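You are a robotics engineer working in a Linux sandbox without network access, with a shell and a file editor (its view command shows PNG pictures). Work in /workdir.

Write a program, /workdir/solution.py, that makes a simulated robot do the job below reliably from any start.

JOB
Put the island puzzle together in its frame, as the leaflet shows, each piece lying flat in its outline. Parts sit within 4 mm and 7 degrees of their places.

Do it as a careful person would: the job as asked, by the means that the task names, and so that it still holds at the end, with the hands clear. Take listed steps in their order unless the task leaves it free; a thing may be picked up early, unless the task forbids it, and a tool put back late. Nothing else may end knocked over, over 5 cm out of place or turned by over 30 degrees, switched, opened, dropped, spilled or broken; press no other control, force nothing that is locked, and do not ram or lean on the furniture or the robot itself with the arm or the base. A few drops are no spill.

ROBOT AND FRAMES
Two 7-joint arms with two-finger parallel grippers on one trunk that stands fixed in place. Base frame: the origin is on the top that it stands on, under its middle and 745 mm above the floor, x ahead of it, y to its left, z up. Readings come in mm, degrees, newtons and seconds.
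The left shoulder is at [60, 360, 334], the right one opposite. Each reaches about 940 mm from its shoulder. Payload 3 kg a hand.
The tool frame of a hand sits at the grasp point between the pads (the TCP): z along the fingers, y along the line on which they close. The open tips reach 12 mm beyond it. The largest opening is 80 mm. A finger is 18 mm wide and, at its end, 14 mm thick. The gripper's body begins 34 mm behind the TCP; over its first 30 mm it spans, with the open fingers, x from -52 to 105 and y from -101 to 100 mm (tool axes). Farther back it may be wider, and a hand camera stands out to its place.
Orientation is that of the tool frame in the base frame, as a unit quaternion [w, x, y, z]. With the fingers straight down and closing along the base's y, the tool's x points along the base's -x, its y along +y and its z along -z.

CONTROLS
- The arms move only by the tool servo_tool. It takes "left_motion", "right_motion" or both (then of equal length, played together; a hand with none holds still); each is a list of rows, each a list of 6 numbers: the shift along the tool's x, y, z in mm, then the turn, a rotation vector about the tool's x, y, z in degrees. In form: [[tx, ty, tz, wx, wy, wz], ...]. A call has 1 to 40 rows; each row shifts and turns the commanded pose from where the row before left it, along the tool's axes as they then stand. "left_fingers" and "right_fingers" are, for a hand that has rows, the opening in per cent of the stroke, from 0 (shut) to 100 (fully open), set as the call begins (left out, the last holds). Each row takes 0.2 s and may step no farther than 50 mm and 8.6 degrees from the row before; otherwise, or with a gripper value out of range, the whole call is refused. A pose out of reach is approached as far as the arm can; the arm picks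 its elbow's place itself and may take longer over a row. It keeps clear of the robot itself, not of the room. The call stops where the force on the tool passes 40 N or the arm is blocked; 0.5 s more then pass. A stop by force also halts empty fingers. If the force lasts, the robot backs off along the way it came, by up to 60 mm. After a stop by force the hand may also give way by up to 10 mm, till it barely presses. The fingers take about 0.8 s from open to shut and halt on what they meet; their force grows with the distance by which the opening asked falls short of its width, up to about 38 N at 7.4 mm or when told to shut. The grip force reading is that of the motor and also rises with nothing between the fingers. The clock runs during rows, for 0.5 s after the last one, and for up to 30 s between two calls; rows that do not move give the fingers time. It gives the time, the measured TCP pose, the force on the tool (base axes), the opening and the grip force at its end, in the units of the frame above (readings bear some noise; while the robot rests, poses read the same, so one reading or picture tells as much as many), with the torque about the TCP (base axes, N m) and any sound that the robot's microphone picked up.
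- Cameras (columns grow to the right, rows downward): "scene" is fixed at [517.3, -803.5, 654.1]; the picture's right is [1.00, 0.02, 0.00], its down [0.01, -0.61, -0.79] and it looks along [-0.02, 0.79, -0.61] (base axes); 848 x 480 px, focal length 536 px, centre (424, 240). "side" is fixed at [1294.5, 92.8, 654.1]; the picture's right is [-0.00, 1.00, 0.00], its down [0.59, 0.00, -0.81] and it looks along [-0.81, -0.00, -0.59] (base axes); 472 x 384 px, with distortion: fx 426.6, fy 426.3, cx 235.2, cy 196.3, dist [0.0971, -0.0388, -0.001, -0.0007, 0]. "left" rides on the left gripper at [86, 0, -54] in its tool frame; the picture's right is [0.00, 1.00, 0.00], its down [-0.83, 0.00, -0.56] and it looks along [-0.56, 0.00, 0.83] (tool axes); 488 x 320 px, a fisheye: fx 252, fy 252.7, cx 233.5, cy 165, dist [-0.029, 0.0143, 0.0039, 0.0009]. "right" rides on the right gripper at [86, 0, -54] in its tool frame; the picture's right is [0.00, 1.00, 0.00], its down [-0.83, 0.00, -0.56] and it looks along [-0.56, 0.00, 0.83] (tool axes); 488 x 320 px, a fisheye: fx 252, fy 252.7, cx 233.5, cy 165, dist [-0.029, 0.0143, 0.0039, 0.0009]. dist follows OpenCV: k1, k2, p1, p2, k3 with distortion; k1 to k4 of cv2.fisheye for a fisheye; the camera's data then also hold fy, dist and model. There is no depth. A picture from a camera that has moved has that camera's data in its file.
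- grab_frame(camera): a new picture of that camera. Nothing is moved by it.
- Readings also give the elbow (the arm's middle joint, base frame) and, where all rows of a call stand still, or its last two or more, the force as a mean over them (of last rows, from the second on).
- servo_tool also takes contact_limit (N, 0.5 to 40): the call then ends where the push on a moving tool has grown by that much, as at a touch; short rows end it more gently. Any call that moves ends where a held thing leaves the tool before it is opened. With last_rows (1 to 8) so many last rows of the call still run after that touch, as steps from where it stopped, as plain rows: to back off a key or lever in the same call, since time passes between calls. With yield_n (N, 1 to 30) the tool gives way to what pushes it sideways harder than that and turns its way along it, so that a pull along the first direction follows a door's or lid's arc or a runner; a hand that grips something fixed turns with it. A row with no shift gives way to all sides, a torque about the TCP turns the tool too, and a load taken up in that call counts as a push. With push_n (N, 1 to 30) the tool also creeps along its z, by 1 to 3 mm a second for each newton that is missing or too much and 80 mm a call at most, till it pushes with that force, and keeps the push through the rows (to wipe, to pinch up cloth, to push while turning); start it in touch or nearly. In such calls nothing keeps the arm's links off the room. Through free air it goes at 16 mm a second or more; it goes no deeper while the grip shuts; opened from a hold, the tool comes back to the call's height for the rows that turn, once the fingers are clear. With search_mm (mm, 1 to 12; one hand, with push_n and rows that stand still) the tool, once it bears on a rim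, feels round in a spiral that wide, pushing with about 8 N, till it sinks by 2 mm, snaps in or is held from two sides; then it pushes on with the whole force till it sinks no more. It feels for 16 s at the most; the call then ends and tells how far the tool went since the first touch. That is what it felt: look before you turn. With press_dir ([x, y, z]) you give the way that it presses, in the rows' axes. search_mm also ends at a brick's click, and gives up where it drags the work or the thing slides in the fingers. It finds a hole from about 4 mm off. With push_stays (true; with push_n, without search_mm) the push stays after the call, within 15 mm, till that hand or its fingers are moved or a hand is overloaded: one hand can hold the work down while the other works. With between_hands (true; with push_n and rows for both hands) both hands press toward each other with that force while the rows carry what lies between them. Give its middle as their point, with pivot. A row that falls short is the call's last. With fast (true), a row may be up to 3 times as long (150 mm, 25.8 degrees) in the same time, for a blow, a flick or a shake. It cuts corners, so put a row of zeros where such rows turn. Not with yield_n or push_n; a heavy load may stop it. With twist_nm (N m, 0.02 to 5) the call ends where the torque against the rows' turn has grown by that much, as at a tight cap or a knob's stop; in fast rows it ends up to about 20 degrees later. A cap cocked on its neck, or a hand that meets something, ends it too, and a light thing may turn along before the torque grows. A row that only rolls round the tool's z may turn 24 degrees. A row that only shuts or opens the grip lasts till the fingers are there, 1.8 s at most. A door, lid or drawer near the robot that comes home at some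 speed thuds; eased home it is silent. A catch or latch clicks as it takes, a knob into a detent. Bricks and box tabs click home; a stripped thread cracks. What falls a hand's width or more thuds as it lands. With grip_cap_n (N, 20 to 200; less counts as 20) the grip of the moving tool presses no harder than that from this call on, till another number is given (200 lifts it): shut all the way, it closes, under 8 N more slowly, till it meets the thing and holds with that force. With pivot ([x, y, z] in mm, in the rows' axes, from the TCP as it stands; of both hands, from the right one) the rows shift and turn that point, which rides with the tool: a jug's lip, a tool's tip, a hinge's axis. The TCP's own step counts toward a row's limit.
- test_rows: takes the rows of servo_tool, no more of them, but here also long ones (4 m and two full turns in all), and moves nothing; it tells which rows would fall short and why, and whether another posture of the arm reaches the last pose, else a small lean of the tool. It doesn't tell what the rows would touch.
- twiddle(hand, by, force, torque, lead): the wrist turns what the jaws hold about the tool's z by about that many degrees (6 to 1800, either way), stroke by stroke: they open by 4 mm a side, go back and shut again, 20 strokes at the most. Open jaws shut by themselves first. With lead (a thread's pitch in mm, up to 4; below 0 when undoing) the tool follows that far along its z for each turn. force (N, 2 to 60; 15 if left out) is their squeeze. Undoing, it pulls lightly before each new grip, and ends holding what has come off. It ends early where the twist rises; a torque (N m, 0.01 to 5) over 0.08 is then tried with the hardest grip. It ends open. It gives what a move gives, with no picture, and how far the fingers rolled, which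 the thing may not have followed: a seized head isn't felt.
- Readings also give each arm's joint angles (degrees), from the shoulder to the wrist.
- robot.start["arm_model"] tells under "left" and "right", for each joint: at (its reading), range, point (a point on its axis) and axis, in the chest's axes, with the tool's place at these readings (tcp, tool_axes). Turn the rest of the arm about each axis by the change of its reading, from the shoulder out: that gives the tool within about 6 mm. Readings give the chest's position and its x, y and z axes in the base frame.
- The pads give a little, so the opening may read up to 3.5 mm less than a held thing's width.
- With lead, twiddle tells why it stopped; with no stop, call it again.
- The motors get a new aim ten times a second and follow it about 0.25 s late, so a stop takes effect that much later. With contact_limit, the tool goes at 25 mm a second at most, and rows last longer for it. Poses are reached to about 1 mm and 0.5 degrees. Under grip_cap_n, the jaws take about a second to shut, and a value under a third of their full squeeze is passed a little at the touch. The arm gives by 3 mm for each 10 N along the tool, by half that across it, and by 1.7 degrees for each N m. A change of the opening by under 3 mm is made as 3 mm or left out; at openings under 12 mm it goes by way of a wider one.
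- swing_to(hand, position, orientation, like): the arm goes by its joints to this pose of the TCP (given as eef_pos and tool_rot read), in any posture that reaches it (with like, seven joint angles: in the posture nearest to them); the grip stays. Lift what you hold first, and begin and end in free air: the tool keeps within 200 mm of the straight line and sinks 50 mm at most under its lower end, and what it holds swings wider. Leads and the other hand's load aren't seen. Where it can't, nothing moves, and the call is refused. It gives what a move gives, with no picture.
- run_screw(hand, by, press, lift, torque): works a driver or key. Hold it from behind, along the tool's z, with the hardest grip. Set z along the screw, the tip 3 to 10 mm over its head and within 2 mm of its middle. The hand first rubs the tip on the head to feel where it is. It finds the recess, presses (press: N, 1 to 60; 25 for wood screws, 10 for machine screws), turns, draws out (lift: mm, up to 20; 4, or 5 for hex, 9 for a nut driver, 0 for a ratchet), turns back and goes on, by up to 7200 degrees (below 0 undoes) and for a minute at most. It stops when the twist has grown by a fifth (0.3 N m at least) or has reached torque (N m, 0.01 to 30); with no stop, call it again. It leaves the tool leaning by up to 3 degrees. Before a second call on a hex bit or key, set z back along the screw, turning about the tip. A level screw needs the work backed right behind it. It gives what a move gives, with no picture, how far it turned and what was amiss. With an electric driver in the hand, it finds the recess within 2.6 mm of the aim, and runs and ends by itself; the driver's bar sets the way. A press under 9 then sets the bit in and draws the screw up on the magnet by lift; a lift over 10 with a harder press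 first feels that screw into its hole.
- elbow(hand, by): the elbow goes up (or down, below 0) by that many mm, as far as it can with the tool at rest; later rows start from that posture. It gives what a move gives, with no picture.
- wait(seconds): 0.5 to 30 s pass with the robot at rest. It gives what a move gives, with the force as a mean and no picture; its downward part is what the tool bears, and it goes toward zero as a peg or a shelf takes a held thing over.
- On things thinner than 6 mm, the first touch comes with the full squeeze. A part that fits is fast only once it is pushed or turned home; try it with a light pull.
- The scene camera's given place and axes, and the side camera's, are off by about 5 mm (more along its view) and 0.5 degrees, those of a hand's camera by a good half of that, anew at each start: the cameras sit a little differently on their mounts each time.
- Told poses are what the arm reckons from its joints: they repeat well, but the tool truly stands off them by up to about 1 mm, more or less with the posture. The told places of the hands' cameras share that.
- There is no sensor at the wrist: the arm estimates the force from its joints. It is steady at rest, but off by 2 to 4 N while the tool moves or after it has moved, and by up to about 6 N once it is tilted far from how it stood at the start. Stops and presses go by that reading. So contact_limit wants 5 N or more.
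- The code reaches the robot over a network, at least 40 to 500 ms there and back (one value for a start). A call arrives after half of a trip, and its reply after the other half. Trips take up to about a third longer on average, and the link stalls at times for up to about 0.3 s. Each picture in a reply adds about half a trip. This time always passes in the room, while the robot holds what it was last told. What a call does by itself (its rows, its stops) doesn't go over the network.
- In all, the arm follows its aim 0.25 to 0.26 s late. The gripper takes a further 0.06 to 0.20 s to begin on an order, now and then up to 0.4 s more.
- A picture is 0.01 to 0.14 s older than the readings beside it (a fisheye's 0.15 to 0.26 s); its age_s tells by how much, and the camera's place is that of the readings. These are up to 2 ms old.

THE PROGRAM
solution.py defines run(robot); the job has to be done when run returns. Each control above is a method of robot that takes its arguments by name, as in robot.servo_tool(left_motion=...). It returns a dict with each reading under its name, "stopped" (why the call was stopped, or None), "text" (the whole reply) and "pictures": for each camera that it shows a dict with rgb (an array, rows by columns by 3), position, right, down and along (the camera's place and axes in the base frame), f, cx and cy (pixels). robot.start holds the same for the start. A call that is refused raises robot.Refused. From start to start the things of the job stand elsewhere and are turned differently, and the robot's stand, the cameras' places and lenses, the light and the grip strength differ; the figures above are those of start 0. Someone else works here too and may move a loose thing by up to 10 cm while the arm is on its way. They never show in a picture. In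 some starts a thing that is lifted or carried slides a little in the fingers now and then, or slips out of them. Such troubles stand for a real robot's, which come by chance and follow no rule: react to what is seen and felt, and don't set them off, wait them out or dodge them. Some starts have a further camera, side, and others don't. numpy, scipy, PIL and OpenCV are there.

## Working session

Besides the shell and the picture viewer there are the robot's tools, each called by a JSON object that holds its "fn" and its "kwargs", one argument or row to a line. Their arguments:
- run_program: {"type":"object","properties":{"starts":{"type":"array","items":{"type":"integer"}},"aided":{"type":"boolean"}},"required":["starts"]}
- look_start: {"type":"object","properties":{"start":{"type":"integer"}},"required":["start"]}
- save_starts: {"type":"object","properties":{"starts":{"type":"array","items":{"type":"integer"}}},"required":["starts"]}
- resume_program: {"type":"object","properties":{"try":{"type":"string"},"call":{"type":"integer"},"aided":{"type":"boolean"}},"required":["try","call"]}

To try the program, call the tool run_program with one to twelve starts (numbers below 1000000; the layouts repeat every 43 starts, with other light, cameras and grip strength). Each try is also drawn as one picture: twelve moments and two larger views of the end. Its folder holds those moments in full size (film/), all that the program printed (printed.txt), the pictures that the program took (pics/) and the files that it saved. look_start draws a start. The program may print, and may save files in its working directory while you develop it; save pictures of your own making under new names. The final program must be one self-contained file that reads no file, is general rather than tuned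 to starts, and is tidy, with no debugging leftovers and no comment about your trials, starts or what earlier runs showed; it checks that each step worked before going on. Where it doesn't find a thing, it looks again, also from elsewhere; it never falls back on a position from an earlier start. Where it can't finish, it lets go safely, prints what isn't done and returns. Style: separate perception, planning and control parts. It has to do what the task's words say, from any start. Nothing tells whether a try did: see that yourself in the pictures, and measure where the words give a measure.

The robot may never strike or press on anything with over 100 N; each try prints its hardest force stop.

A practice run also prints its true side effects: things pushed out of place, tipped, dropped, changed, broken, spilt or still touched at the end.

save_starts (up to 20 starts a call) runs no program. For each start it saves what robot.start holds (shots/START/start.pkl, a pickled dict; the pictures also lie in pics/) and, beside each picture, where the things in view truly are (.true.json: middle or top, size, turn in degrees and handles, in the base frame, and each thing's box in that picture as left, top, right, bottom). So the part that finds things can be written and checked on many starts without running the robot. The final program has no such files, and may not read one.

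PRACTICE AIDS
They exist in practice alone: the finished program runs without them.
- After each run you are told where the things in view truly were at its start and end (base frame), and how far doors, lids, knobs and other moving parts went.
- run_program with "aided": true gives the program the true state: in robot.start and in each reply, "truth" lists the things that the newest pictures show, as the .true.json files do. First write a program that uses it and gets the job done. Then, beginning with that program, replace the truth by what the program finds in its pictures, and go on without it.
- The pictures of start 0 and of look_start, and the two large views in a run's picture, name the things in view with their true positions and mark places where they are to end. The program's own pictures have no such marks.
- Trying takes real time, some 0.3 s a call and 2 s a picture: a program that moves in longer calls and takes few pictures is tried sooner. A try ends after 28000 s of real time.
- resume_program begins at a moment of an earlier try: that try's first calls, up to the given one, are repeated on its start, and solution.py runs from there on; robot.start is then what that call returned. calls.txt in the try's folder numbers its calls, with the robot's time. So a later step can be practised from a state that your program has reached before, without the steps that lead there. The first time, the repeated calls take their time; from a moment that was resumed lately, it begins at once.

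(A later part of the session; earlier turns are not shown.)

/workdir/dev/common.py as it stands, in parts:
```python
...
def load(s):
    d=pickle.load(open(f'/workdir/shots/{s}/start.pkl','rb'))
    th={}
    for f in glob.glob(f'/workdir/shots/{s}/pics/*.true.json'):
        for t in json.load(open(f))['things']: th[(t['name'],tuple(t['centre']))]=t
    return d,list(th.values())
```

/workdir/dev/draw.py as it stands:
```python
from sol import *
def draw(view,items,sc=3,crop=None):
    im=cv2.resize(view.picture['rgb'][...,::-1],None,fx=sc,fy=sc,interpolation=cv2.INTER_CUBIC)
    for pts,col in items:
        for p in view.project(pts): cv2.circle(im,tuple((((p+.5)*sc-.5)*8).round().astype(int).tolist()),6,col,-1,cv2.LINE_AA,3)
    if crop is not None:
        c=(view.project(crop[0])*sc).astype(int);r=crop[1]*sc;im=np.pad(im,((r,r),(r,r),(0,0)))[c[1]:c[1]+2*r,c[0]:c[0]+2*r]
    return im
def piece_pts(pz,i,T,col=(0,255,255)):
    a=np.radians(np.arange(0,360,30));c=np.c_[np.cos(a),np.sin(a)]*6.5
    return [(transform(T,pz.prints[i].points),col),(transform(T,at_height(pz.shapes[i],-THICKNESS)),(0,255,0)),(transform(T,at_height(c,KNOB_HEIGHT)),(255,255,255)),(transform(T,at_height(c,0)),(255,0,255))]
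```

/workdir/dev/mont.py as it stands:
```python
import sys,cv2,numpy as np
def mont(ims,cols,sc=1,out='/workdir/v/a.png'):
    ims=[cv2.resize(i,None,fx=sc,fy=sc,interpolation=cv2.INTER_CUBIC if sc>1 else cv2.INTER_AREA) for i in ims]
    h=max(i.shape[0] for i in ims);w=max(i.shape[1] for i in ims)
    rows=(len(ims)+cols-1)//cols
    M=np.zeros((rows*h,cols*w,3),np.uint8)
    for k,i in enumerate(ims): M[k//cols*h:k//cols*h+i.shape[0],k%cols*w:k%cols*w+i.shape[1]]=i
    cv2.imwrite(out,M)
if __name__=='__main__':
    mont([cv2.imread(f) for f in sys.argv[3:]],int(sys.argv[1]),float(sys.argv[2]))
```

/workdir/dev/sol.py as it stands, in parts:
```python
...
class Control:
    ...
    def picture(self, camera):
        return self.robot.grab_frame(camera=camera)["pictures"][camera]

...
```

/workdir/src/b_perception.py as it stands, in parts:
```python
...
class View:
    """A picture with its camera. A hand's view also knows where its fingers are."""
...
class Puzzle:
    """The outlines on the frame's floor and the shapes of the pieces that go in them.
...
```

View /workdir/runs/008_start3/film.png

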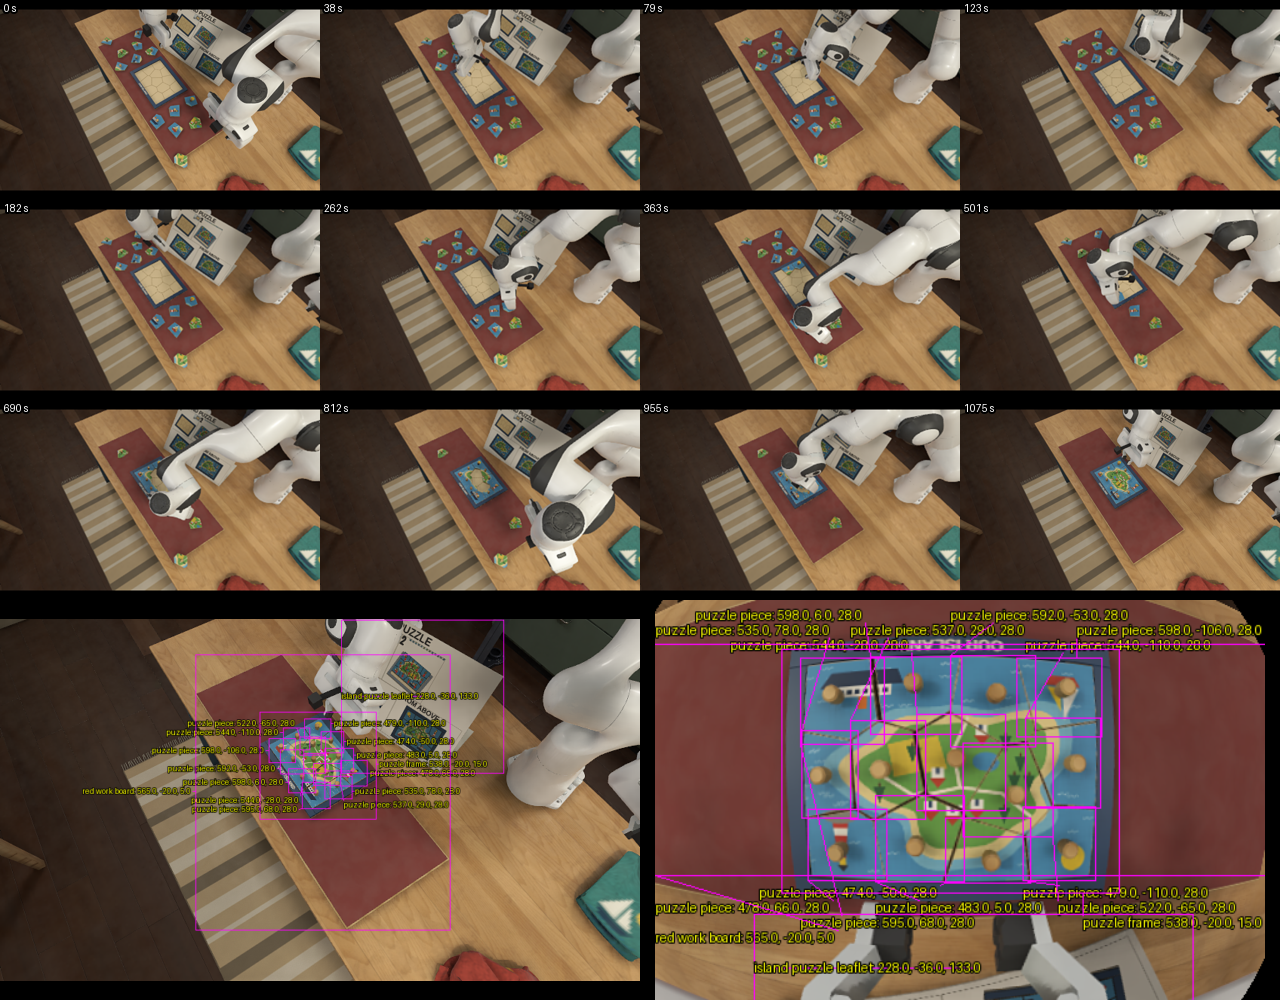

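```bash
cd /workdir; wc runs/008_start3/log.txt; grep -v "^.\{14,16\}  " runs/008_start3/log.txt | head -70 | cut -c1-150; grep -n "approached" runs/008_start3/log.txt | tail -5
```

```text
  723 10424 54965 runs/008_start3/log.txt
[    7.8 v1]   swing right 1 [ 360.48 -570.4   447.74] [-35.4 -35.1   0.4 135.2   0.   79.8 -44.8] dq 0.4
[   11.6 v1]   swing left 1 [360.48 570.4  447.74] [-35.5 -35.    0.5 135.    0.2  80.1 -45.2] dq 0.5
[   20.4 v1]   swing left 1 [580.34  -8.51 446.84] [ 23.3  32.1   8.6  55.9  15.8 110.6  49.4] dq 3.2
[   20.4 v1] goto left cost 1.5 of 337 lean 27 
[   20.4 v2] frame [538. -22.  14.  90.   0.] leaflet [219.81 -37.57   0.  ] 105.00000000000001
[   30.5 v2]   swing left 1 [360.48 570.4  447.74] [-35.6 -35.    0.5 134.9   0.2  80.1 -45.4] dq 0.6
[   35.7 v2]   swing right 1 [590.11 -22.   196.84] [27.2 36.7  1.9 83.3 11.6 83.8 25.1] dq 0.8
[   35.7 v2] goto right cost 1.1 of 205 lean 27 
[   35.7 v4]   framefit [ 4.43 -0.67  4.72  0.2  -0.12 -0.1 ] 0.97 0.92
[   35.7 v4]   framefit [ 0. -0.  0.  0.  0.  0.] 0.97 0.92
[   35.7 v4] calib [-0.01 -0.4   4.66 -0.15 -0.1  -0.01] [539.57 -18.03  14.    89.9    0.  ] 0.06
[   39.6 v4]   swing right 1 [553.29 -41.88 135.21] [ 28.6  23.1   1.6 118.5  22.5  40.7  72.8] dq 0.8
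[   39.6 v4] goto right cost 0.8 of 223 lean 15 
[   39.6 v5]   framefit [-0.36 -2.34 -0.03  0.06 -0.19 -0.02] 0.97 0.76
[   39.6 v5]   framefit [-0.05  0.01  0.04  0.   -0.03 -0.01] 0.98 0.87
[   39.6 v5] calib [-1.9  -0.14  4.78 -0.28 -0.13 -0.03] [540.49 -20.07  14.    89.9    0.  ] 0.1
[   45.0 v5]   swing right 1 [540.52  -3.23 137.15] [ 36.5  26.4   1.8 111.4 -11.2  49.  -43.8] dq 1.0
[   45.0 v5] goto right cost 0.7 of 226 lean 10 
[   45.0 v6]   framefit [ 0.02  0.3   0.18 -0.15 -0.05 -0.04] 0.97 0.6
[   45.0 v6]   framefit [ 0.4  -0.12 -0.07  0.08  0.11 -0.  ] 0.98 0.79
[   45.0 v6] calib [-2.   -0.46  4.73 -0.31 -0.1  -0.01] [540.32 -19.92  14.    89.87   0.  ] 0.11
[   48.6 v6]   swing right 1 [503.53  -6.44 122.43] [ 40.4  20.2  -0.8 128.  -39.7  26.9 -85.4] dq 2.2
[   48.6 v6] goto right cost 0.9 of 223 lean 20 
[   48.6 v7]   framefit [ 0.05  0.17  0.09 -0.14 -0.05  0.04] 0.99 0.7
[   48.6 v7]   framefit [ 0.07 -0.14  0.02  0.1   0.01 -0.03] 0.99 0.85
[   48.6 v7] calib [-2.01 -0.5   4.76 -0.31 -0.09 -0.01] [540.31 -19.88  14.    89.87   0.  ] 0.1
[   56.1 v7]   swing right 1 [ 360.48 -570.4   447.74] [-35.3 -34.9   0.4 134.9   0.1  80.1 -44.9] dq 0.4
[   61.9 v7]   swing left 1 [592.42 -20.   196.84] [29.9 41.6  1.9 75.1 12.6 86.7 28.3] dq 0.8
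[   61.9 v7] goto left cost 1.2 of 203 lean 27 
[   61.9 v9]   framefit [-2.03  1.33 -2.05 -0.03  0.14  0.15] 0.97 0.93
[   61.9 v9]   framefit [ 0.07  0.07 -0.02 -0.06  0.05 -0.02] 0.98 0.97
[   61.9 v9] calib [-0.    0.23 -2.04  0.07  0.16  0.02] [538.56 -21.08  14.    90.     0.  ] 0.05
[   66.4 v9]   swing left 1 [552.31 -44.9  135.21] [ 42.4  36.4  -2.   93.3  -4.3  64.4 -17. ] dq 0.3
[   66.4 v9] goto left cost 0.5 of 231 lean 15 
[   66.4 v10] calib [ 0.76  1.47 -1.72 -0.01  0.2   0.05] [540.24 -20.07  14.    89.96   0.  ] 0.14
[   71.8 v10] goto left cost 1.9 of 229 lean 10 
[   71.8 v11] calib [ 0.73  1.27 -1.77 -0.02  0.23  0.07] [540.14 -19.88  14.    89.93   0.  ] 0.13
[   80.2 v11] goto left cost 1.5 of 228 lean 20 
[   80.2 v12] calib [ 0.73  1.27 -1.77 -0.03  0.24  0.08] [540.16 -19.84  14.    89.93   0.  ] 0.12
[   80.2 v12] noted [7, 1, 4, 10, 8, 3] known 6
[   80.2 v12] noted [8] known 6
[   80.2 v12] noted [1] known 6
[   80.2 v12] noted [7, 10] known 6
[   80.2 v12] noted [7, 1, 4, 10, 8, 3] known 6
[   80.2 v12] noted [] known 6
[   80.2 v12] noted [] known 6
[   80.2 v12] noted [7, 10] known 6
[   91.2 v12] goto left cost 0.8 of 295 lean 27 
[   91.2 v13] noted [6, 10, 0, 11] known 9
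[  103.3 v13] goto right cost 1.9 of 70 lean 27 
[  103.3 v14] noted [7, 4, 8] known 9
[  108.0 v14] goto right cost 1.5 of 62 lean 27 
[  108.0 v15] noted [7] known 9
[  112.8 v15] goto right cost 1.4 of 63 lean 27 
[  112.8 v16] noted [] known 9
[  117.8 v16] goto right cost 3.5 of 19 lean 41 
[  117.8 v17] noted [] known 9
[  122.7 v17] goto right cost 2.6 of 13 lean 41 
[  122.7 v18] noted [] known 9
[  128.2 v18] goto right cost 0.6 of 298 lean 27 
[  128.2 v19] noted [8, 3, 5, 2] known 11
[  134.1 v19] goto right cost 1.4 of 68 lean 27 
[  134.1 v20] noted [7] known 11
[  138.4 v20] goto right cost 3.1 of 14 lean 41 
[  138.4 v21] noted [] known 11
[  143.3 v21] goto right cost 0.7 of 70 lean 27 
[  143.3 v22] noted [] known 11
[  148.8 v22] goto right cost 0.4 of 253 lean 27 
[  148.8 v23] noted [7, 12, 4, 3] known 12
[  154.3 v23] goto right cost 2.4 of 30 lean 41 
380:[  593.3 v83] approached 5 [ 654.27 -444.05   16.76  -49.61    0.17]
407:[  629.8 v88] approached 7 [ 457.46 -222.78   16.81  114.33    0.15]
594:[  940.1 v142] approached 9 [683.45 408.86  15.34  28.97  12.41]
626:[  981.8 v147] approached 3 [ 619.28 -309.79   16.83  133.2     0.15]
661:[ 1025.0 v152] approached 6 [514.1  297.97  16.8  -83.24   0.14]
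```

```bash
cd /workdir; sed -n '590,723p' runs/008_start3/log.txt | cut -c1-150
```

```text
[  938.5 v141]   swing left 1 [685.21 411.88  86.03] [ -6.4  39.7   2.5  95.9  -3.9  58.8 -49.7] dq 0.9
[  938.5 v141] goto left cost 1.3 of 194 lean 10 
[  940.1 v141]   fingers left 50 39.7 0.1 [-2.0, -1.5, 1.7]
[  940.1 v142] noted [6, 9] known 13
[  940.1 v142] approached 9 [683.45 408.86  15.34  28.97  12.41]
[  942.4 v142]   move left [684.55 411.67  60.31] err [-0.25  0.03  0.29] 0.25 F [-2.7, -1.4, 2.2] 39.7   
[  944.8 v142]   move left [684.55 411.67  32.31] err [ 0.15 -0.37 -0.01] 0.25 F [-2.2, -0.8, 1.1] 39.7 g  
[  946.7 v142]   fingers left 0 12.6 34.0 [-2.2, -0.7, 1.1]
[  948.5 v142]   move left [684.55 411.67  76.37] err [-0.05 -0.17  0.23] 0.25 F [-1.7, 0.1, 0.0] 12.6   
[  948.5 v143]   held 9 [ 0.1  -0.29 -0.28 -0.29  0.02 -0.27] intool [-4.15  0.02 16.93] 0.92 0.49
[  954.9 v143]   move left [539.51  31.87  76.78] err [-0.11 -0.27  0.42] 0.32 F [-0.3, -2.6, 0.7] 12.6   
[  954.9 v144]   held 9 [ 0.72 -0.73 -0.99 -1.51  1.07 -0.46] intool [-5.32  0.52 17.59] 0.78 0.49
[  954.9 v144]   framefit [ 0.48 -0.07 -0.18  0.13  0.07  0.23] 0.51 0.74
[  954.9 v144] entry 9 [ 0.   -0.62  0.  ] 1.4177207399276686
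[  957.4 v144]   move left [539.81  31.33  52.09] err [-0.41 -0.53  0.51] 0.26 F [-2.7, -1.2, 1.0] 12.6 g  
[  957.4 v145]   held 9 [-0.02 -0.02  0.    0.    0.    0.01] intool [-5.33  0.5  17.58] 0.57 0.49
[  957.4 v145]   framefit [-0.66  0.21 -0.68 -0.51 -0.44 -0.27] 0.46 0.53
[  957.4 v145] entry 9 [ 0.   -0.62  0.  ] 1.4177207399276686
[  959.3 v145]   move left [539.52  30.45  52.04] err [-0.12  0.25  0.46] 0.33 F [-2.5, -1.2, 1.1] 12.6   
[  962.3 v145]   move left [539.52  30.45  41.54] err [ 0.28  0.35 -0.04] 0.33 F [-2.3, -2.4, 0.5] 12.6 g  
[  963.8 v145]   move left [540.4   30.41  41.05] err [0.6  0.79 0.45] 0.33 F [-2.4, -2.2, 1.7] 12.6 g  
[  965.4 v145]   move left [540.4   30.41  39.75] err [0.7  0.79 0.15] 0.33 F [-2.0, -2.1, 1.2] 12.6 g  
[  967.0 v145]   fingers left 34 27.5 0.0 [-2.0, -2.2, 1.3]
[  969.1 v145]   move left [540.4   30.41 109.75] err [ 0.3   0.69 -0.55] 0.25 F [-0.2, -1.5, 0.4] 27.5   
[  969.1 v146]   framefit [ 0.26 -0.15 -0.24  0.12  0.08  0.25] 0.55 0.87
[  969.1 v146] seat 7 True [-0.4   0.12 -0.24] want [0.46 0.5 ] 0.44
[  969.1 v146] seat 8 True [-2.41 -0.66  1.49] want [-1.5 -0.5] 0.5
[  969.1 v146] seat 11 True [ 0.51  0.02 -0.21] want [ 0.5 -0.5] 0.71
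[  969.1 v146] seat 10 True [ 1.18 -0.81 -0.15] want [0.5 0.5] 0.47
[  969.1 v146] seat 12 True [ 0.15 -1.28  0.1 ] want [ 0.5 -1.5] 0.54
[  969.1 v146] seat 9 False [-0.03 -1.5   0.  ] want [-0.03 -1.5 ] 0.38
[  974.5 v146]   swing left 1 [360.48 570.4  447.74] [-35.4 -35.1   0.4 135.    0.1  80.  -45.1] dq 0.4
[  979.2 v146]   swing right 1 [ 620.11 -308.89   89.19] [  6.8  30.4   1.  111.9 -13.6  53.5 -25.9] dq 0.7
[  979.2 v146] goto right cost 1.4 of 267 lean 18 
[  981.8 v146]   fingers right 50 39.5 0.1 [-1.5, 0.7, 0.5]
[  981.8 v147] noted [3] known 13
[  981.8 v147] approached 3 [ 619.28 -309.79   16.83  133.2     0.15]
[  983.9 v147]   move right [ 620.22 -308.93   62.02] err [-0.12  0.23  0.08] 0.08 F [-1.5, 0.1, 1.5] 39.5   
[  986.3 v147]   move right [ 620.22 -308.93   34.02] err [-0.12  0.03  0.18] 0.07 F [1.1, 2.0, 3.6] 39.5 g  
[  988.1 v147]   fingers right 0 12.6 34.1 [1.0, 1.7, 3.9]
[  990.0 v147]   move right [ 620.22 -308.93   76.59] err [0.18 0.23 0.01] 0.08 F [-0.1, 0.9, 1.7] 12.6   
[  990.0 v148]   held 3 [ 0.09 -0.7  -0.24  0.24  0.11 -0.15] intool [-5.01  0.09 16.9 ] 0.88 0.57
[  994.5 v148]   move right [521.86 -66.09  77.02] err [ 0.44  0.19 -0.12] 0.26 F [-1.8, 0.0, 1.2] 12.6   
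[  994.5 v149]   held 3 [ 0.14 -0.7  -2.2  -0.65 -1.21  0.6 ] intool [-6.35  0.22 18.78] 0.63 0.56
[  994.5 v149]   framefit [-0.14 -0.16 -0.07  0.08  0.08 -0.06] 0.63 0.74
[  994.5 v149] entry 3 [-0.06  0.45  0.  ] 0.18705874614929438
[  997.0 v149]   move right [521.09 -65.94  53.84] err [-0.19 -0.06  0.26] 0.25 F [-0.3, 1.7, 1.1] 12.6 g  
[  997.0 v150]   held 3 [ 0.07 -0.11  1.92 -3.96  1.39 -0.21] intool [-5.85  0.26 16.92] 0.53 0.57
[  997.0 v150]   framefit [ 0.2  -0.1   0.12  0.07  0.05  0.04] 0.62 0.57
[  997.0 v150] entry 3 [-0.06  0.45  0.  ] 0.18705874614929438
[ 1000.0 v150]   move right [522.33 -66.27  52.05] err [0.17 0.87 0.15] 0.14 F [0.0, 0.7, 0.4] 12.6   
[ 1001.4 v150]   move right [522.33 -66.27  52.05] err [ 0.27 -0.73 -0.65] 0.14 F [0.5, 0.6, 0.9] 12.6   
[ 1002.8 v150]   move right [522.33 -66.27  52.05] err [-0.33 -0.03  0.05] 0.14 F [0.3, -0.3, 0.9] 12.6   
[ 1004.3 v150]   move right [522.33 -66.27  52.05] err [0.17 0.37 0.05] 0.14 F [0.7, -0.1, 1.3] 12.6   
[ 1007.3 v150]   move right [522.33 -66.27  41.55] err [1.07 0.07 0.85] 0.22 F [3.5, -0.4, 0.9] 12.6 g  
[ 1008.9 v150]   move right [522.02 -67.72  41.05] err [0.68 0.52 0.85] 0.13 F [2.8, 1.0, -0.1] 12.6 g  
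[ 1010.6 v150]   move right [522.02 -67.72  39.75] err [0.48 0.72 1.85] 0.34 F [3.5, -0.8, 1.8] 12.6 g  
[ 1012.2 v150]   fingers right 34 27.5 0.1 [0.5, -0.3, 0.0]
[ 1014.2 v150]   move right [522.02 -67.72 109.75] err [-0.82  0.72 -0.05] 0.34 F [-1.5, 0.2, 1.1] 27.5   
[ 1014.2 v151]   framefit [-0.2   0.65  0.3   0.13  0.04 -0.07] 0.6 0.79
[ 1014.2 v151] seat 2 True [-0.08 -0.67 -0.18] want [-0.5   0.38] 0.61
[ 1014.2 v151] seat 1 True [-0.94 -0.24  0.02] want [-0.5   0.36] 0.44
[ 1014.2 v151] seat 4 True [0.05 0.53 0.7 ] want [-0.48 -0.5 ] 0.69
[ 1014.2 v151] seat 5 True [-0.4  -0.06  0.13] want [0.45 0.5 ] 0.47
[ 1014.2 v151] seat 7 True [ 1.14  0.13 -0.31] want [0.46 0.5 ] 0.52
[ 1014.2 v151] seat 3 True [-0.67  2.75  0.19] want [-1.5   0.76] 0.45
[ 1019.7 v151]   swing right 1 [ 360.48 -570.4   447.74] [-35.5 -35.    0.5 134.9   0.1  80.1 -45.2] dq 0.5
[ 1023.3 v151]   swing left 1 [514.25 297.36  89.09] [  6.4  15.2   4.4 139.5 -33.1  35.6 -43.3] dq 1.0
[ 1023.3 v151] goto left cost 3.1 of 371 lean 18 
[ 1025.0 v151]   fingers left 50 39.7 0.1 [-1.8, -1.0, 1.6]
[ 1025.0 v152] noted [6] known 13
[ 1025.0 v152] approached 6 [514.1  297.97  16.8  -83.24   0.14]
[ 1027.1 v152]   move left [514.26 296.71  62.  ] err [-0.16 -0.61  0.3 ] 0.17 F [-2.4, -0.4, 0.9] 39.7   
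[ 1029.5 v152]   move left [514.26 296.71  34.  ] err [ 0.44 -0.71  0.5 ] 0.17 F [-2.3, -1.8, 3.2] 39.7 g  
[ 1031.4 v152]   fingers left 0 12.6 33.7 [-2.2, -1.8, 3.3]
[ 1033.2 v152]   move left [514.26 296.71  76.59] err [ 0.24 -0.51 -0.19] 0.17 F [-2.1, -2.6, 1.0] 12.4   
[ 1033.2 v153]   held 6 [ 0.58  0.01 -0.15 -0.18  0.5  -0.12] intool [-4.23  0.01 17.5 ] 0.9 0.65
[ 1040.4 v153]   move left [546.37 -20.17  77.36] err [-0.17 -0.73  0.44] 0.13 F [-0.2, -2.0, 0.6] 12.4   
[ 1040.4 v154]   held 6 [ 1.97  0.05 -4.65  1.54 -1.67  0.59] intool [-7.51  0.03 21.34] 0.61 0.64
[ 1040.4 v154]   framefit [-0.19  0.13 -0.42  0.03 -0.01  0.  ] 0.56 0.6
[ 1040.4 v154] entry 6 [-0.44  0.83  0.  ] 0.9999414343451436
[ 1042.9 v154]   move left [544.85 -22.12  56.2 ] err [0.35 0.02 0.5 ] 0.25 F [-1.2, -1.4, 0.7] 12.4 g  
[ 1042.9 v155]   held 6 [-0.    0.02 -0.   -0.   -0.   -0.  ] intool [-7.51  0.05 21.34] 0.53 0.65
[ 1042.9 v155]   framefit [-0.05  0.25  0.12 -0.06 -0.05 -0.01] 0.56 0.51
[ 1042.9 v155] entry 6 [-0.44  0.83  0.  ] 0.9999414343451436
[ 1044.6 v155]   move left [544.57 -22.19  56.74] err [-0.07 -0.51 -0.04] 0.2 F [-0.3, -1.3, 0.8] 12.4   
[ 1046.0 v155]   move left [544.57 -22.19  56.74] err [-0.07 -0.51 -0.14] 0.33 F [-0.5, -1.3, 0.9] 12.4   
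[ 1047.5 v155]   move left [544.57 -22.19  56.74] err [-0.17  0.89 -0.34] 0.47 F [-2.1, -0.7, 1.0] 12.4   
[ 1048.9 v155]   move left [544.57 -22.19  56.74] err [ 0.63 -0.31  0.86] 0.33 F [-0.1, -0.8, 0.5] 12.4   
[ 1051.9 v155]   move left [544.57 -22.19  46.24] err [0.43 0.09 1.06] 0.33 F [-2.8, -0.2, 1.8] 12.4 g  
[ 1053.4 v155]   move left [544.57 -22.19  45.74] err [0.73 0.49 0.36] 0.35 F [-1.1, -1.2, 0.8] 12.4 g  
[ 1055.0 v155]   move left [544.57 -22.19  44.44] err [0.83 0.59 1.26] 0.35 F [-1.3, -1.4, 2.4] 12.4 g  
[ 1056.8 v155]   fingers left 34 27.3 0.1 [-1.5, -2.6, -0.2]
[ 1058.8 v155]   move left [544.57 -22.19 114.44] err [ 0.33 -0.61  0.36] 0.35 F [-1.3, -3.4, 1.0] 27.3   
[ 1058.8 v156]   framefit [ 0.02 -0.56 -0.11  0.14 -0.12 -0.02] 0.5 0.73
[ 1058.8 v156] seat 3 False [-0.67  2.75  0.19] want [-1.5   0.76] 0.41
[ 1058.8 v156] seat 4 True [0.03 0.48 0.68] want [-0.48 -0.5 ] 0.46
[ 1058.8 v156] seat 7 True [ 1.38  0.09 -0.15] want [0.46 0.5 ] 0.59
[ 1058.8 v156] seat 8 True [-0.35  0.53  0.19] want [-1.5 -0.5] 0.65
[ 1058.8 v156] seat 9 True [-0.05  0.15 -0.63] want [-0.03 -1.5 ] 0.48
[ 1058.8 v156] seat 6 True [-1.42 -0.2   0.4 ] want [-1.5  -1.05] 0.4
[ 1063.6 v156]   swing left 1 [591.02 -19.96 176.84] [29.  42.6  3.5 76.5 11.4 84.1 28.5] dq 1.1
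[ 1063.6 v156] goto left cost 0.9 of 409 lean 27 
[ 1063.6 v157]   framefit [ 0.21  0.11 -0.32  0.17  0.08  0.12] 0.53 0.97
[ 1063.6 v157] seat 1 True [-1.38  0.9  -2.1 ] want [-0.5   0.36] 0.45
[ 1063.6 v157] seat 2 True [-0.64 -1.03 -0.76] want [-0.5   0.38] 0.5
[ 1063.6 v157] seat 0 False [-0.82 -0.76  0.02] want [-0.5 -0.5] 0.4
[ 1063.6 v157] seat 4 True [-2.25  0.35  2.64] want [-0.48 -0.5 ] 0.42
[ 1063.6 v157] seat 8 True [-2.31  0.25 -0.27] want [-1.5 -0.5] 0.5
[ 1063.6 v157] seat 11 True [ 0.8  -1.55 -0.41] want [ 0.5 -0.5] 0.5
[ 1063.6 v157] seat 12 True [ 0.61 -1.28 -1.43] want [ 0.5 -1.5] 0.49
[ 1063.6 v157] seat 10 True [ 1.86 -0.96 -0.33] want [0.5 0.5] 0.46
[ 1063.6 v157] seat 5 False [-0.4  -0.06  0.13] want [0.45 0.5 ] 0.36
[ 1063.6 v157] seat 7 True [ 1.58  0.62 -0.61] want [0.46 0.5 ] 0.42
[ 1063.6 v157] seat 9 True [ 0.43 -1.42  0.32] want [-0.03 -1.5 ] 0.41
[ 1063.6 v157] seat 3 False [-0.67  2.75  0.19] want [-1.5   0.76] 0.34
[ 1063.6 v157] seat 6 False [-1.42 -0.2   0.4 ] want [-1.5  -1.05] 0.38
[ 1070.4 v157]   swing left 1 [360.48 570.4  447.74] [-35.4 -35.1   0.3 135.1   0.2  79.9 -45. ] dq 0.4
[ 1074.3 v157]   swing right 1 [486.68 -19.64 176.84] [ 29.8   9.4   7.7 136.6 -56.7  20.7 -91.1] dq 3.0
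[ 1074.3 v157] goto right cost 1.6 of 407 lean 27 
[ 1074.3 v158]   framefit [-0.09 -0.2   0.01  0.16 -0.04 -0.09] 0.55 0.97
[ 1074.3 v158] seat 1 True [-1.12  0.63 -2.67] want [-0.5   0.36] 0.45
[ 1074.3 v158] seat 2 True [-0.56 -1.06 -0.45] want [-0.5   0.38] 0.48
[ 1074.3 v158] seat 0 True [-2.31  0.73  0.11] want [-0.5 -0.5] 0.41
[ 1074.3 v158] seat 4 True [-2.68  0.52  1.59] want [-0.48 -0.5 ] 0.4
[ 1074.3 v158] seat 8 True [-2.2   0.1   0.11] want [-1.5 -0.5] 0.52
[ 1074.3 v158] seat 11 True [ 0.62 -1.65 -0.48] want [ 0.5 -0.5] 0.52
[ 1074.3 v158] seat 12 True [ 0.67 -1.37 -1.64] want [ 0.5 -1.5] 0.5
[ 1074.3 v158] seat 10 True [-0.2  -0.91 -0.04] want [0.5 0.5] 0.44
[ 1074.3 v158] seat 5 True [-0.64  0.53  0.2 ] want [0.45 0.5 ] 0.55
[ 1074.3 v158] seat 7 True [ 1.69  0.58 -0.59] want [0.46 0.5 ] 0.5
[ 1074.3 v158] seat 9 True [ 0.31 -1.5   0.59] want [-0.03 -1.5 ] 0.45
[ 1074.3 v158] seat 3 False [-0.67  2.75  0.19] want [-1.5   0.76] 0.36
[ 1074.3 v158] seat 6 False [-1.42 -0.2   0.4 ] want [-1.5  -1.05] 0.37
```

```bash
cd /workdir; grep -E "held|entry" runs/008_start3/log.txt | head -50 | cut -c10-150;  grep -E "noted" runs/008_start3/log.txt | cut -c10-60 | tr '\n' ';' | cut -c1-2500
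```

```text
v44]   held 1 [ 0.02 -0.73 -0.42  0.16 -0.21  0.19] intool [-4.57  0.2  16.86] 0.9 0.59
v45]   held 1 [-0.38  0.   -0.54  0.29  0.49 -0.28] intool [-4.83 -0.17 17.35] 0.98 0.59
v45] entry 1 [ 2.5 -2.5  0. ] 3.0
v46]   held 1 [ 0.22 -0.74 -0.85 -0.79 -0.32  0.12] intool [-5.72  0.22 17.95] 0.98 0.59
v46] entry 1 [ 2.5 -2.5  0. ] 3.0
v49]   held 2 [ 0.55  0.09 -0.44  0.45  0.29  0.25] intool [-4.85  0.23 17.2 ] 0.93 0.65
v50]   held 2 [ 0.77 -0.6  -0.74  0.82 -0.65  0.45] intool [-5.93 -0.15 17.63] 0.89 0.65
v50] entry 2 [ 2.5  -2.24  0.  ] 3.0
v51]   held 2 [-0.09  0.49 -0.43 -1.02 -0.03 -0.43] intool [-5.85  0.31 18.1 ] 0.97 0.65
v51] entry 2 [ 2.5  -2.24  0.  ] 3.0
v54]   held 0 [ 0.52 -0.52 -0.32  0.3   0.14  0.03] intool [-4.34  0.52 17.55] 0.95 0.63
v55]   held 0 [-0.4  -1.09 -1.34 -0.83  0.08 -0.22] intool [-5.79  0.12 18.5 ] 0.81 0.61
v55] entry 0 [5.   0.33 0.  ] 0.8310888166793076
v56]   held 0 [ 0.02  0.02  0.   -0.    0.    0.01] intool [-5.77  0.13 18.5 ] 0.69 0.61
v56] entry 0 [5.   0.33 0.  ] 0.8310888166793076
v59]   held 4 [ 0.22 -0.12  0.02  0.1  -0.22 -0.13] intool [-3.89  0.25 16.99] 0.88 0.68
v60]   held 4 [-0.11 -0.62 -0.97 -0.86 -0.12  0.47] intool [-4.75  0.46 17.74] 0.77 0.67
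v60] entry 4 [5.   2.36 0.  ] 2.863819561238757
v61]   held 4 [-0.36 -0.07  0.05  0.44  0.48 -0.47] intool [-4.97  0.18 17.61] 0.83 0.68
v61] entry 4 [5.   2.36 0.  ] 2.863819561238757
v64]   held 8 [ 0.47  0.48 -0.12 -0.03  0.45 -0.14] intool [-4.23  0.34 16.9 ] 0.93 0.54
v65]   held 8 [ 1.29  0.41 -2.53  0.44 -0.72  0.23] intool [-6.28  0.4  18.91] 0.8 0.54
v65] entry 8 [1.97 2.5  0.  ] 3.0
v66]   held 8 [-0.26 -0.2   1.17 -0.3   0.25 -0.15] intool [-5.62  0.26 17.9 ] 0.81 0.54
v66] entry 8 [1.97 2.5  0.  ] 3.0
v69]   held 11 [ 0.31 -0.38 -0.22  0.93 -0.18 -0.27] intool [-4.14  0.46 16.75] 0.91 0.68
v70]   held 11 [-0.52 -1.11 -1.67 -1.93  0.14  0.4 ] intool [-5.79  0.54 17.99] 0.85 0.67
v70] entry 11 [-0.99  5.    0.  ] 1.4903223926964109
v71]   held 11 [ 0.29  0.44  0.8   1.02  0.28 -0.28] intool [-5.04  0.57 17.4 ] 0.89 0.67
v71] entry 11 [-0.99  5.    0.  ] 1.4903223926964109
v74]   held 12 [-0.13 -0.34 -0.2   0.22 -0.8  -0.33] intool [-3.43  0.15 17.04] 0.81 0.63
v75]   held 12 [ 0.27 -0.46  0.15 -1.65 -0.9   0.37] intool [-3.51  0.67 16.86] 0.72 0.62
v75] entry 12 [-2.5   2.06  0.  ] 3.0
v76]   held 12 [-0.    0.02 -0.01  0.   -0.    0.01] intool [-3.49  0.65 16.87] 0.72 0.62
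v76] entry 12 [-2.5   2.06  0.  ] 3.0
v79]   held 10 [-0.03 -0.4  -0.29  0.12 -0.31  0.1 ] intool [-4.    0.08 17.42] 0.97 0.68
v80]   held 10 [-0.18 -0.9  -1.93 -0.65  1.06 -0.36] intool [-5.47  0.15 18.98] 0.92 0.68
v80] entry 10 [-5.   -1.37  0.  ] 1.8704601801002934
v81]   held 10 [ 0.41  0.14  0.89  0.23 -0.36  0.27] intool [-4.95  0.51 18.23] 0.86 0.67
v81] entry 10 [-5.   -1.37  0.  ] 1.8704601801002934
v84]   held 5 [ 0.67 -0.03  0.03 -0.19 -0.42 -0.01] intool [-4.31  0.14 16.7 ] 0.73 0.44
v85]   held 5 [ 1.02 -0.44 -2.34  0.08 -0.49  0.03] intool [-6.09 -0.01 18.57] 0.82 0.44
v85] entry 5 [ 3.02 -2.5   0.  ] 3.0
v86]   held 5 [-0.34  0.52  0.5   0.77  0.62  0.44] intool [-5.49  0.4  18.25] 0.81 0.45
v86] entry 5 [ 3.02 -2.5   0.  ] 3.0
v89]   held 7 [ 0.55 -0.29 -0.21 -0.02 -0.08 -0.27] intool [-4.33  0.45 17.42] 0.95 0.66
v90]   held 7 [-0.04 -0.9  -1.49 -1.    0.8   0.09] intool [-5.61  0.18 18.58] 0.79 0.65
v90] entry 7 [-0.68 -5.    0.  ] 1.239146367906435
v91]   held 7 [ 0.05 -0.01  0.01 -0.   -0.   -0.  ] intool [-5.62  0.23 18.56] 0.67 0.65
v91] entry 7 [-0.68 -5.    0.  ] 1.239146367906435
v12] noted [7, 1, 4, 10, 8, 3] known 6;v12] noted [8] known 6;v12] noted [1] known 6;v12] noted [7, 10] known 6;v12] noted [7, 1, 4, 10, 8, 3] known 6;v12] noted [] known 6;v12] noted [] known 6;v12] noted [7, 10] known 6;v13] noted [6, 10, 0, 11] known 9;v14] noted [7, 4, 8] known 9;v15] noted [7] known 9;v16] noted [] known 9;v17] noted [] known 9;v18] noted [] known 9;v19] noted [8, 3, 5, 2] known 11;v20] noted [7] known 11;v21] noted [] known 11;v22] noted [] known 11;v23] noted [7, 12, 4, 3] known 12;v24] noted [] known 12;v25] noted [12] known 12;v26] noted [] known 12;v27] noted [7, 8] known 12;v28] noted [7, 12] known 12;v29] noted [] known 12;v30] noted [7] known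 12;v31] noted [] known 12;v32] noted [10] known 12;v33] noted [8, 3, 5, 2] known 12;v34] noted [7, 12, 4, 8] known 12;v35] noted [8, 3, 5, 2] known 12;v36] noted [7, 12, 4, 8] known 12;v37] noted [10, 0, 11] known 12;v38] noted [1, 6] known 12;v39] noted [10, 0, 11] known 12;v40] noted [1, 10] known 12;v41] noted [6] known 11;v42] noted [1, 6, 10] known 12;v43] noted [1, 6] known 12;v48] noted [3, 2] known 12;v53] noted [10, 0] known 12;v58] noted [7, 4] known 12;v63] noted [7, 8, 3] known 12;v68] noted [11] known 12;v73] noted [7, 12] known 12;v78] noted [10] known 12;v83] noted [5] known 12;v88] noted [7, 3] known 12;v93] noted [6] known 12;v94] noted [] known 12;v95] noted [] known 12;v96] noted [6] known 12;v97] noted [6] known 12;v98] noted [3] known 12;v99] noted [3] known 12;v100] noted [] known 12;v101] noted [] known 12;v102] noted [] known 12;v103] noted [] known 12;v104] noted [] known 12;v105] noted [6] known 12;v106] noted [] known 12;v107] noted [] known 12;v108] noted [] known 12;v109] noted [] known 12;v110] noted [] known 12;v111] noted [] known 12;v112] noted [] known 12;v113] noted [3] known 12;v114] noted [] known 12;v115] noted [3] known 12;v116] noted [3] known 12;v117] noted [3] known 12;v118] noted [] known 12;v119] noted [] known 12;v120] noted [6] known 12;v121] noted [] known 12;v122] noted [] known 12;v123] noted [] known 12;v124] noted [] known 12;v125] noted [] known 12;v126] noted [] known 12;v127] noted [] known 12;v128] noted [] known 12;v129] noted [] known 12;v130] noted [] known 12;v131] noted [] known 12;v132] noted [] known 12;v133] noted [] known 12;v134] noted [3] known 12;v135] noted [] known 12;v136] noted [3] known 12;v137] noted [] known 12;v138] noted [] known 12;v139] noted [6] known 12;v140] noted [] known 12;v141] noted [9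] known 13;v142] no
```

```bash
cd /workdir/dev; cat > rv.py <<'E'
from draw import *
from mont import mont
import pickle,glob,time
np.set_printoptions(suppress=True,precision=2,linewidth=190)
class Run:
    def __init__(s,n):
        s.dir=glob.glob(f'/workdir/runs/{n:03d}_*')[0];D=pickle.load(open(s.dir+'/views.pkl','rb'));s.V=D['views'];s.pz=D['corners'] and Puzzle(D['corners']);s.leaflet=D['leaflet'];s.board=D['board']
    def view(s,i):
        d=s.V[i];p=dict(d['picture']);p['rgb']=cv2.imdecode(p['rgb'],1);return View(p,d['corr'],d['gains'],d['tool'],d['opening'])
    def im(s,i): return s.view(i).picture['rgb'][...,::-1].copy()
def g3(a): return cv2.cvtColor(np.clip(a,0,255).astype(np.uint8),cv2.COLOR_GRAY2BGR)
def lab(im,t):
    im=np.ascontiguousarray(im);cv2.putText(im,str(t),(4,16),0,.5,(255,255,255),1,cv2.LINE_AA);return im
E
python -c "
from rv import *
R=Run(8);mont([R.im(i)[60:300,84:404] for i in (149,150,154,155,156,157)],2,2.4)"
```

```text
(no output)
```

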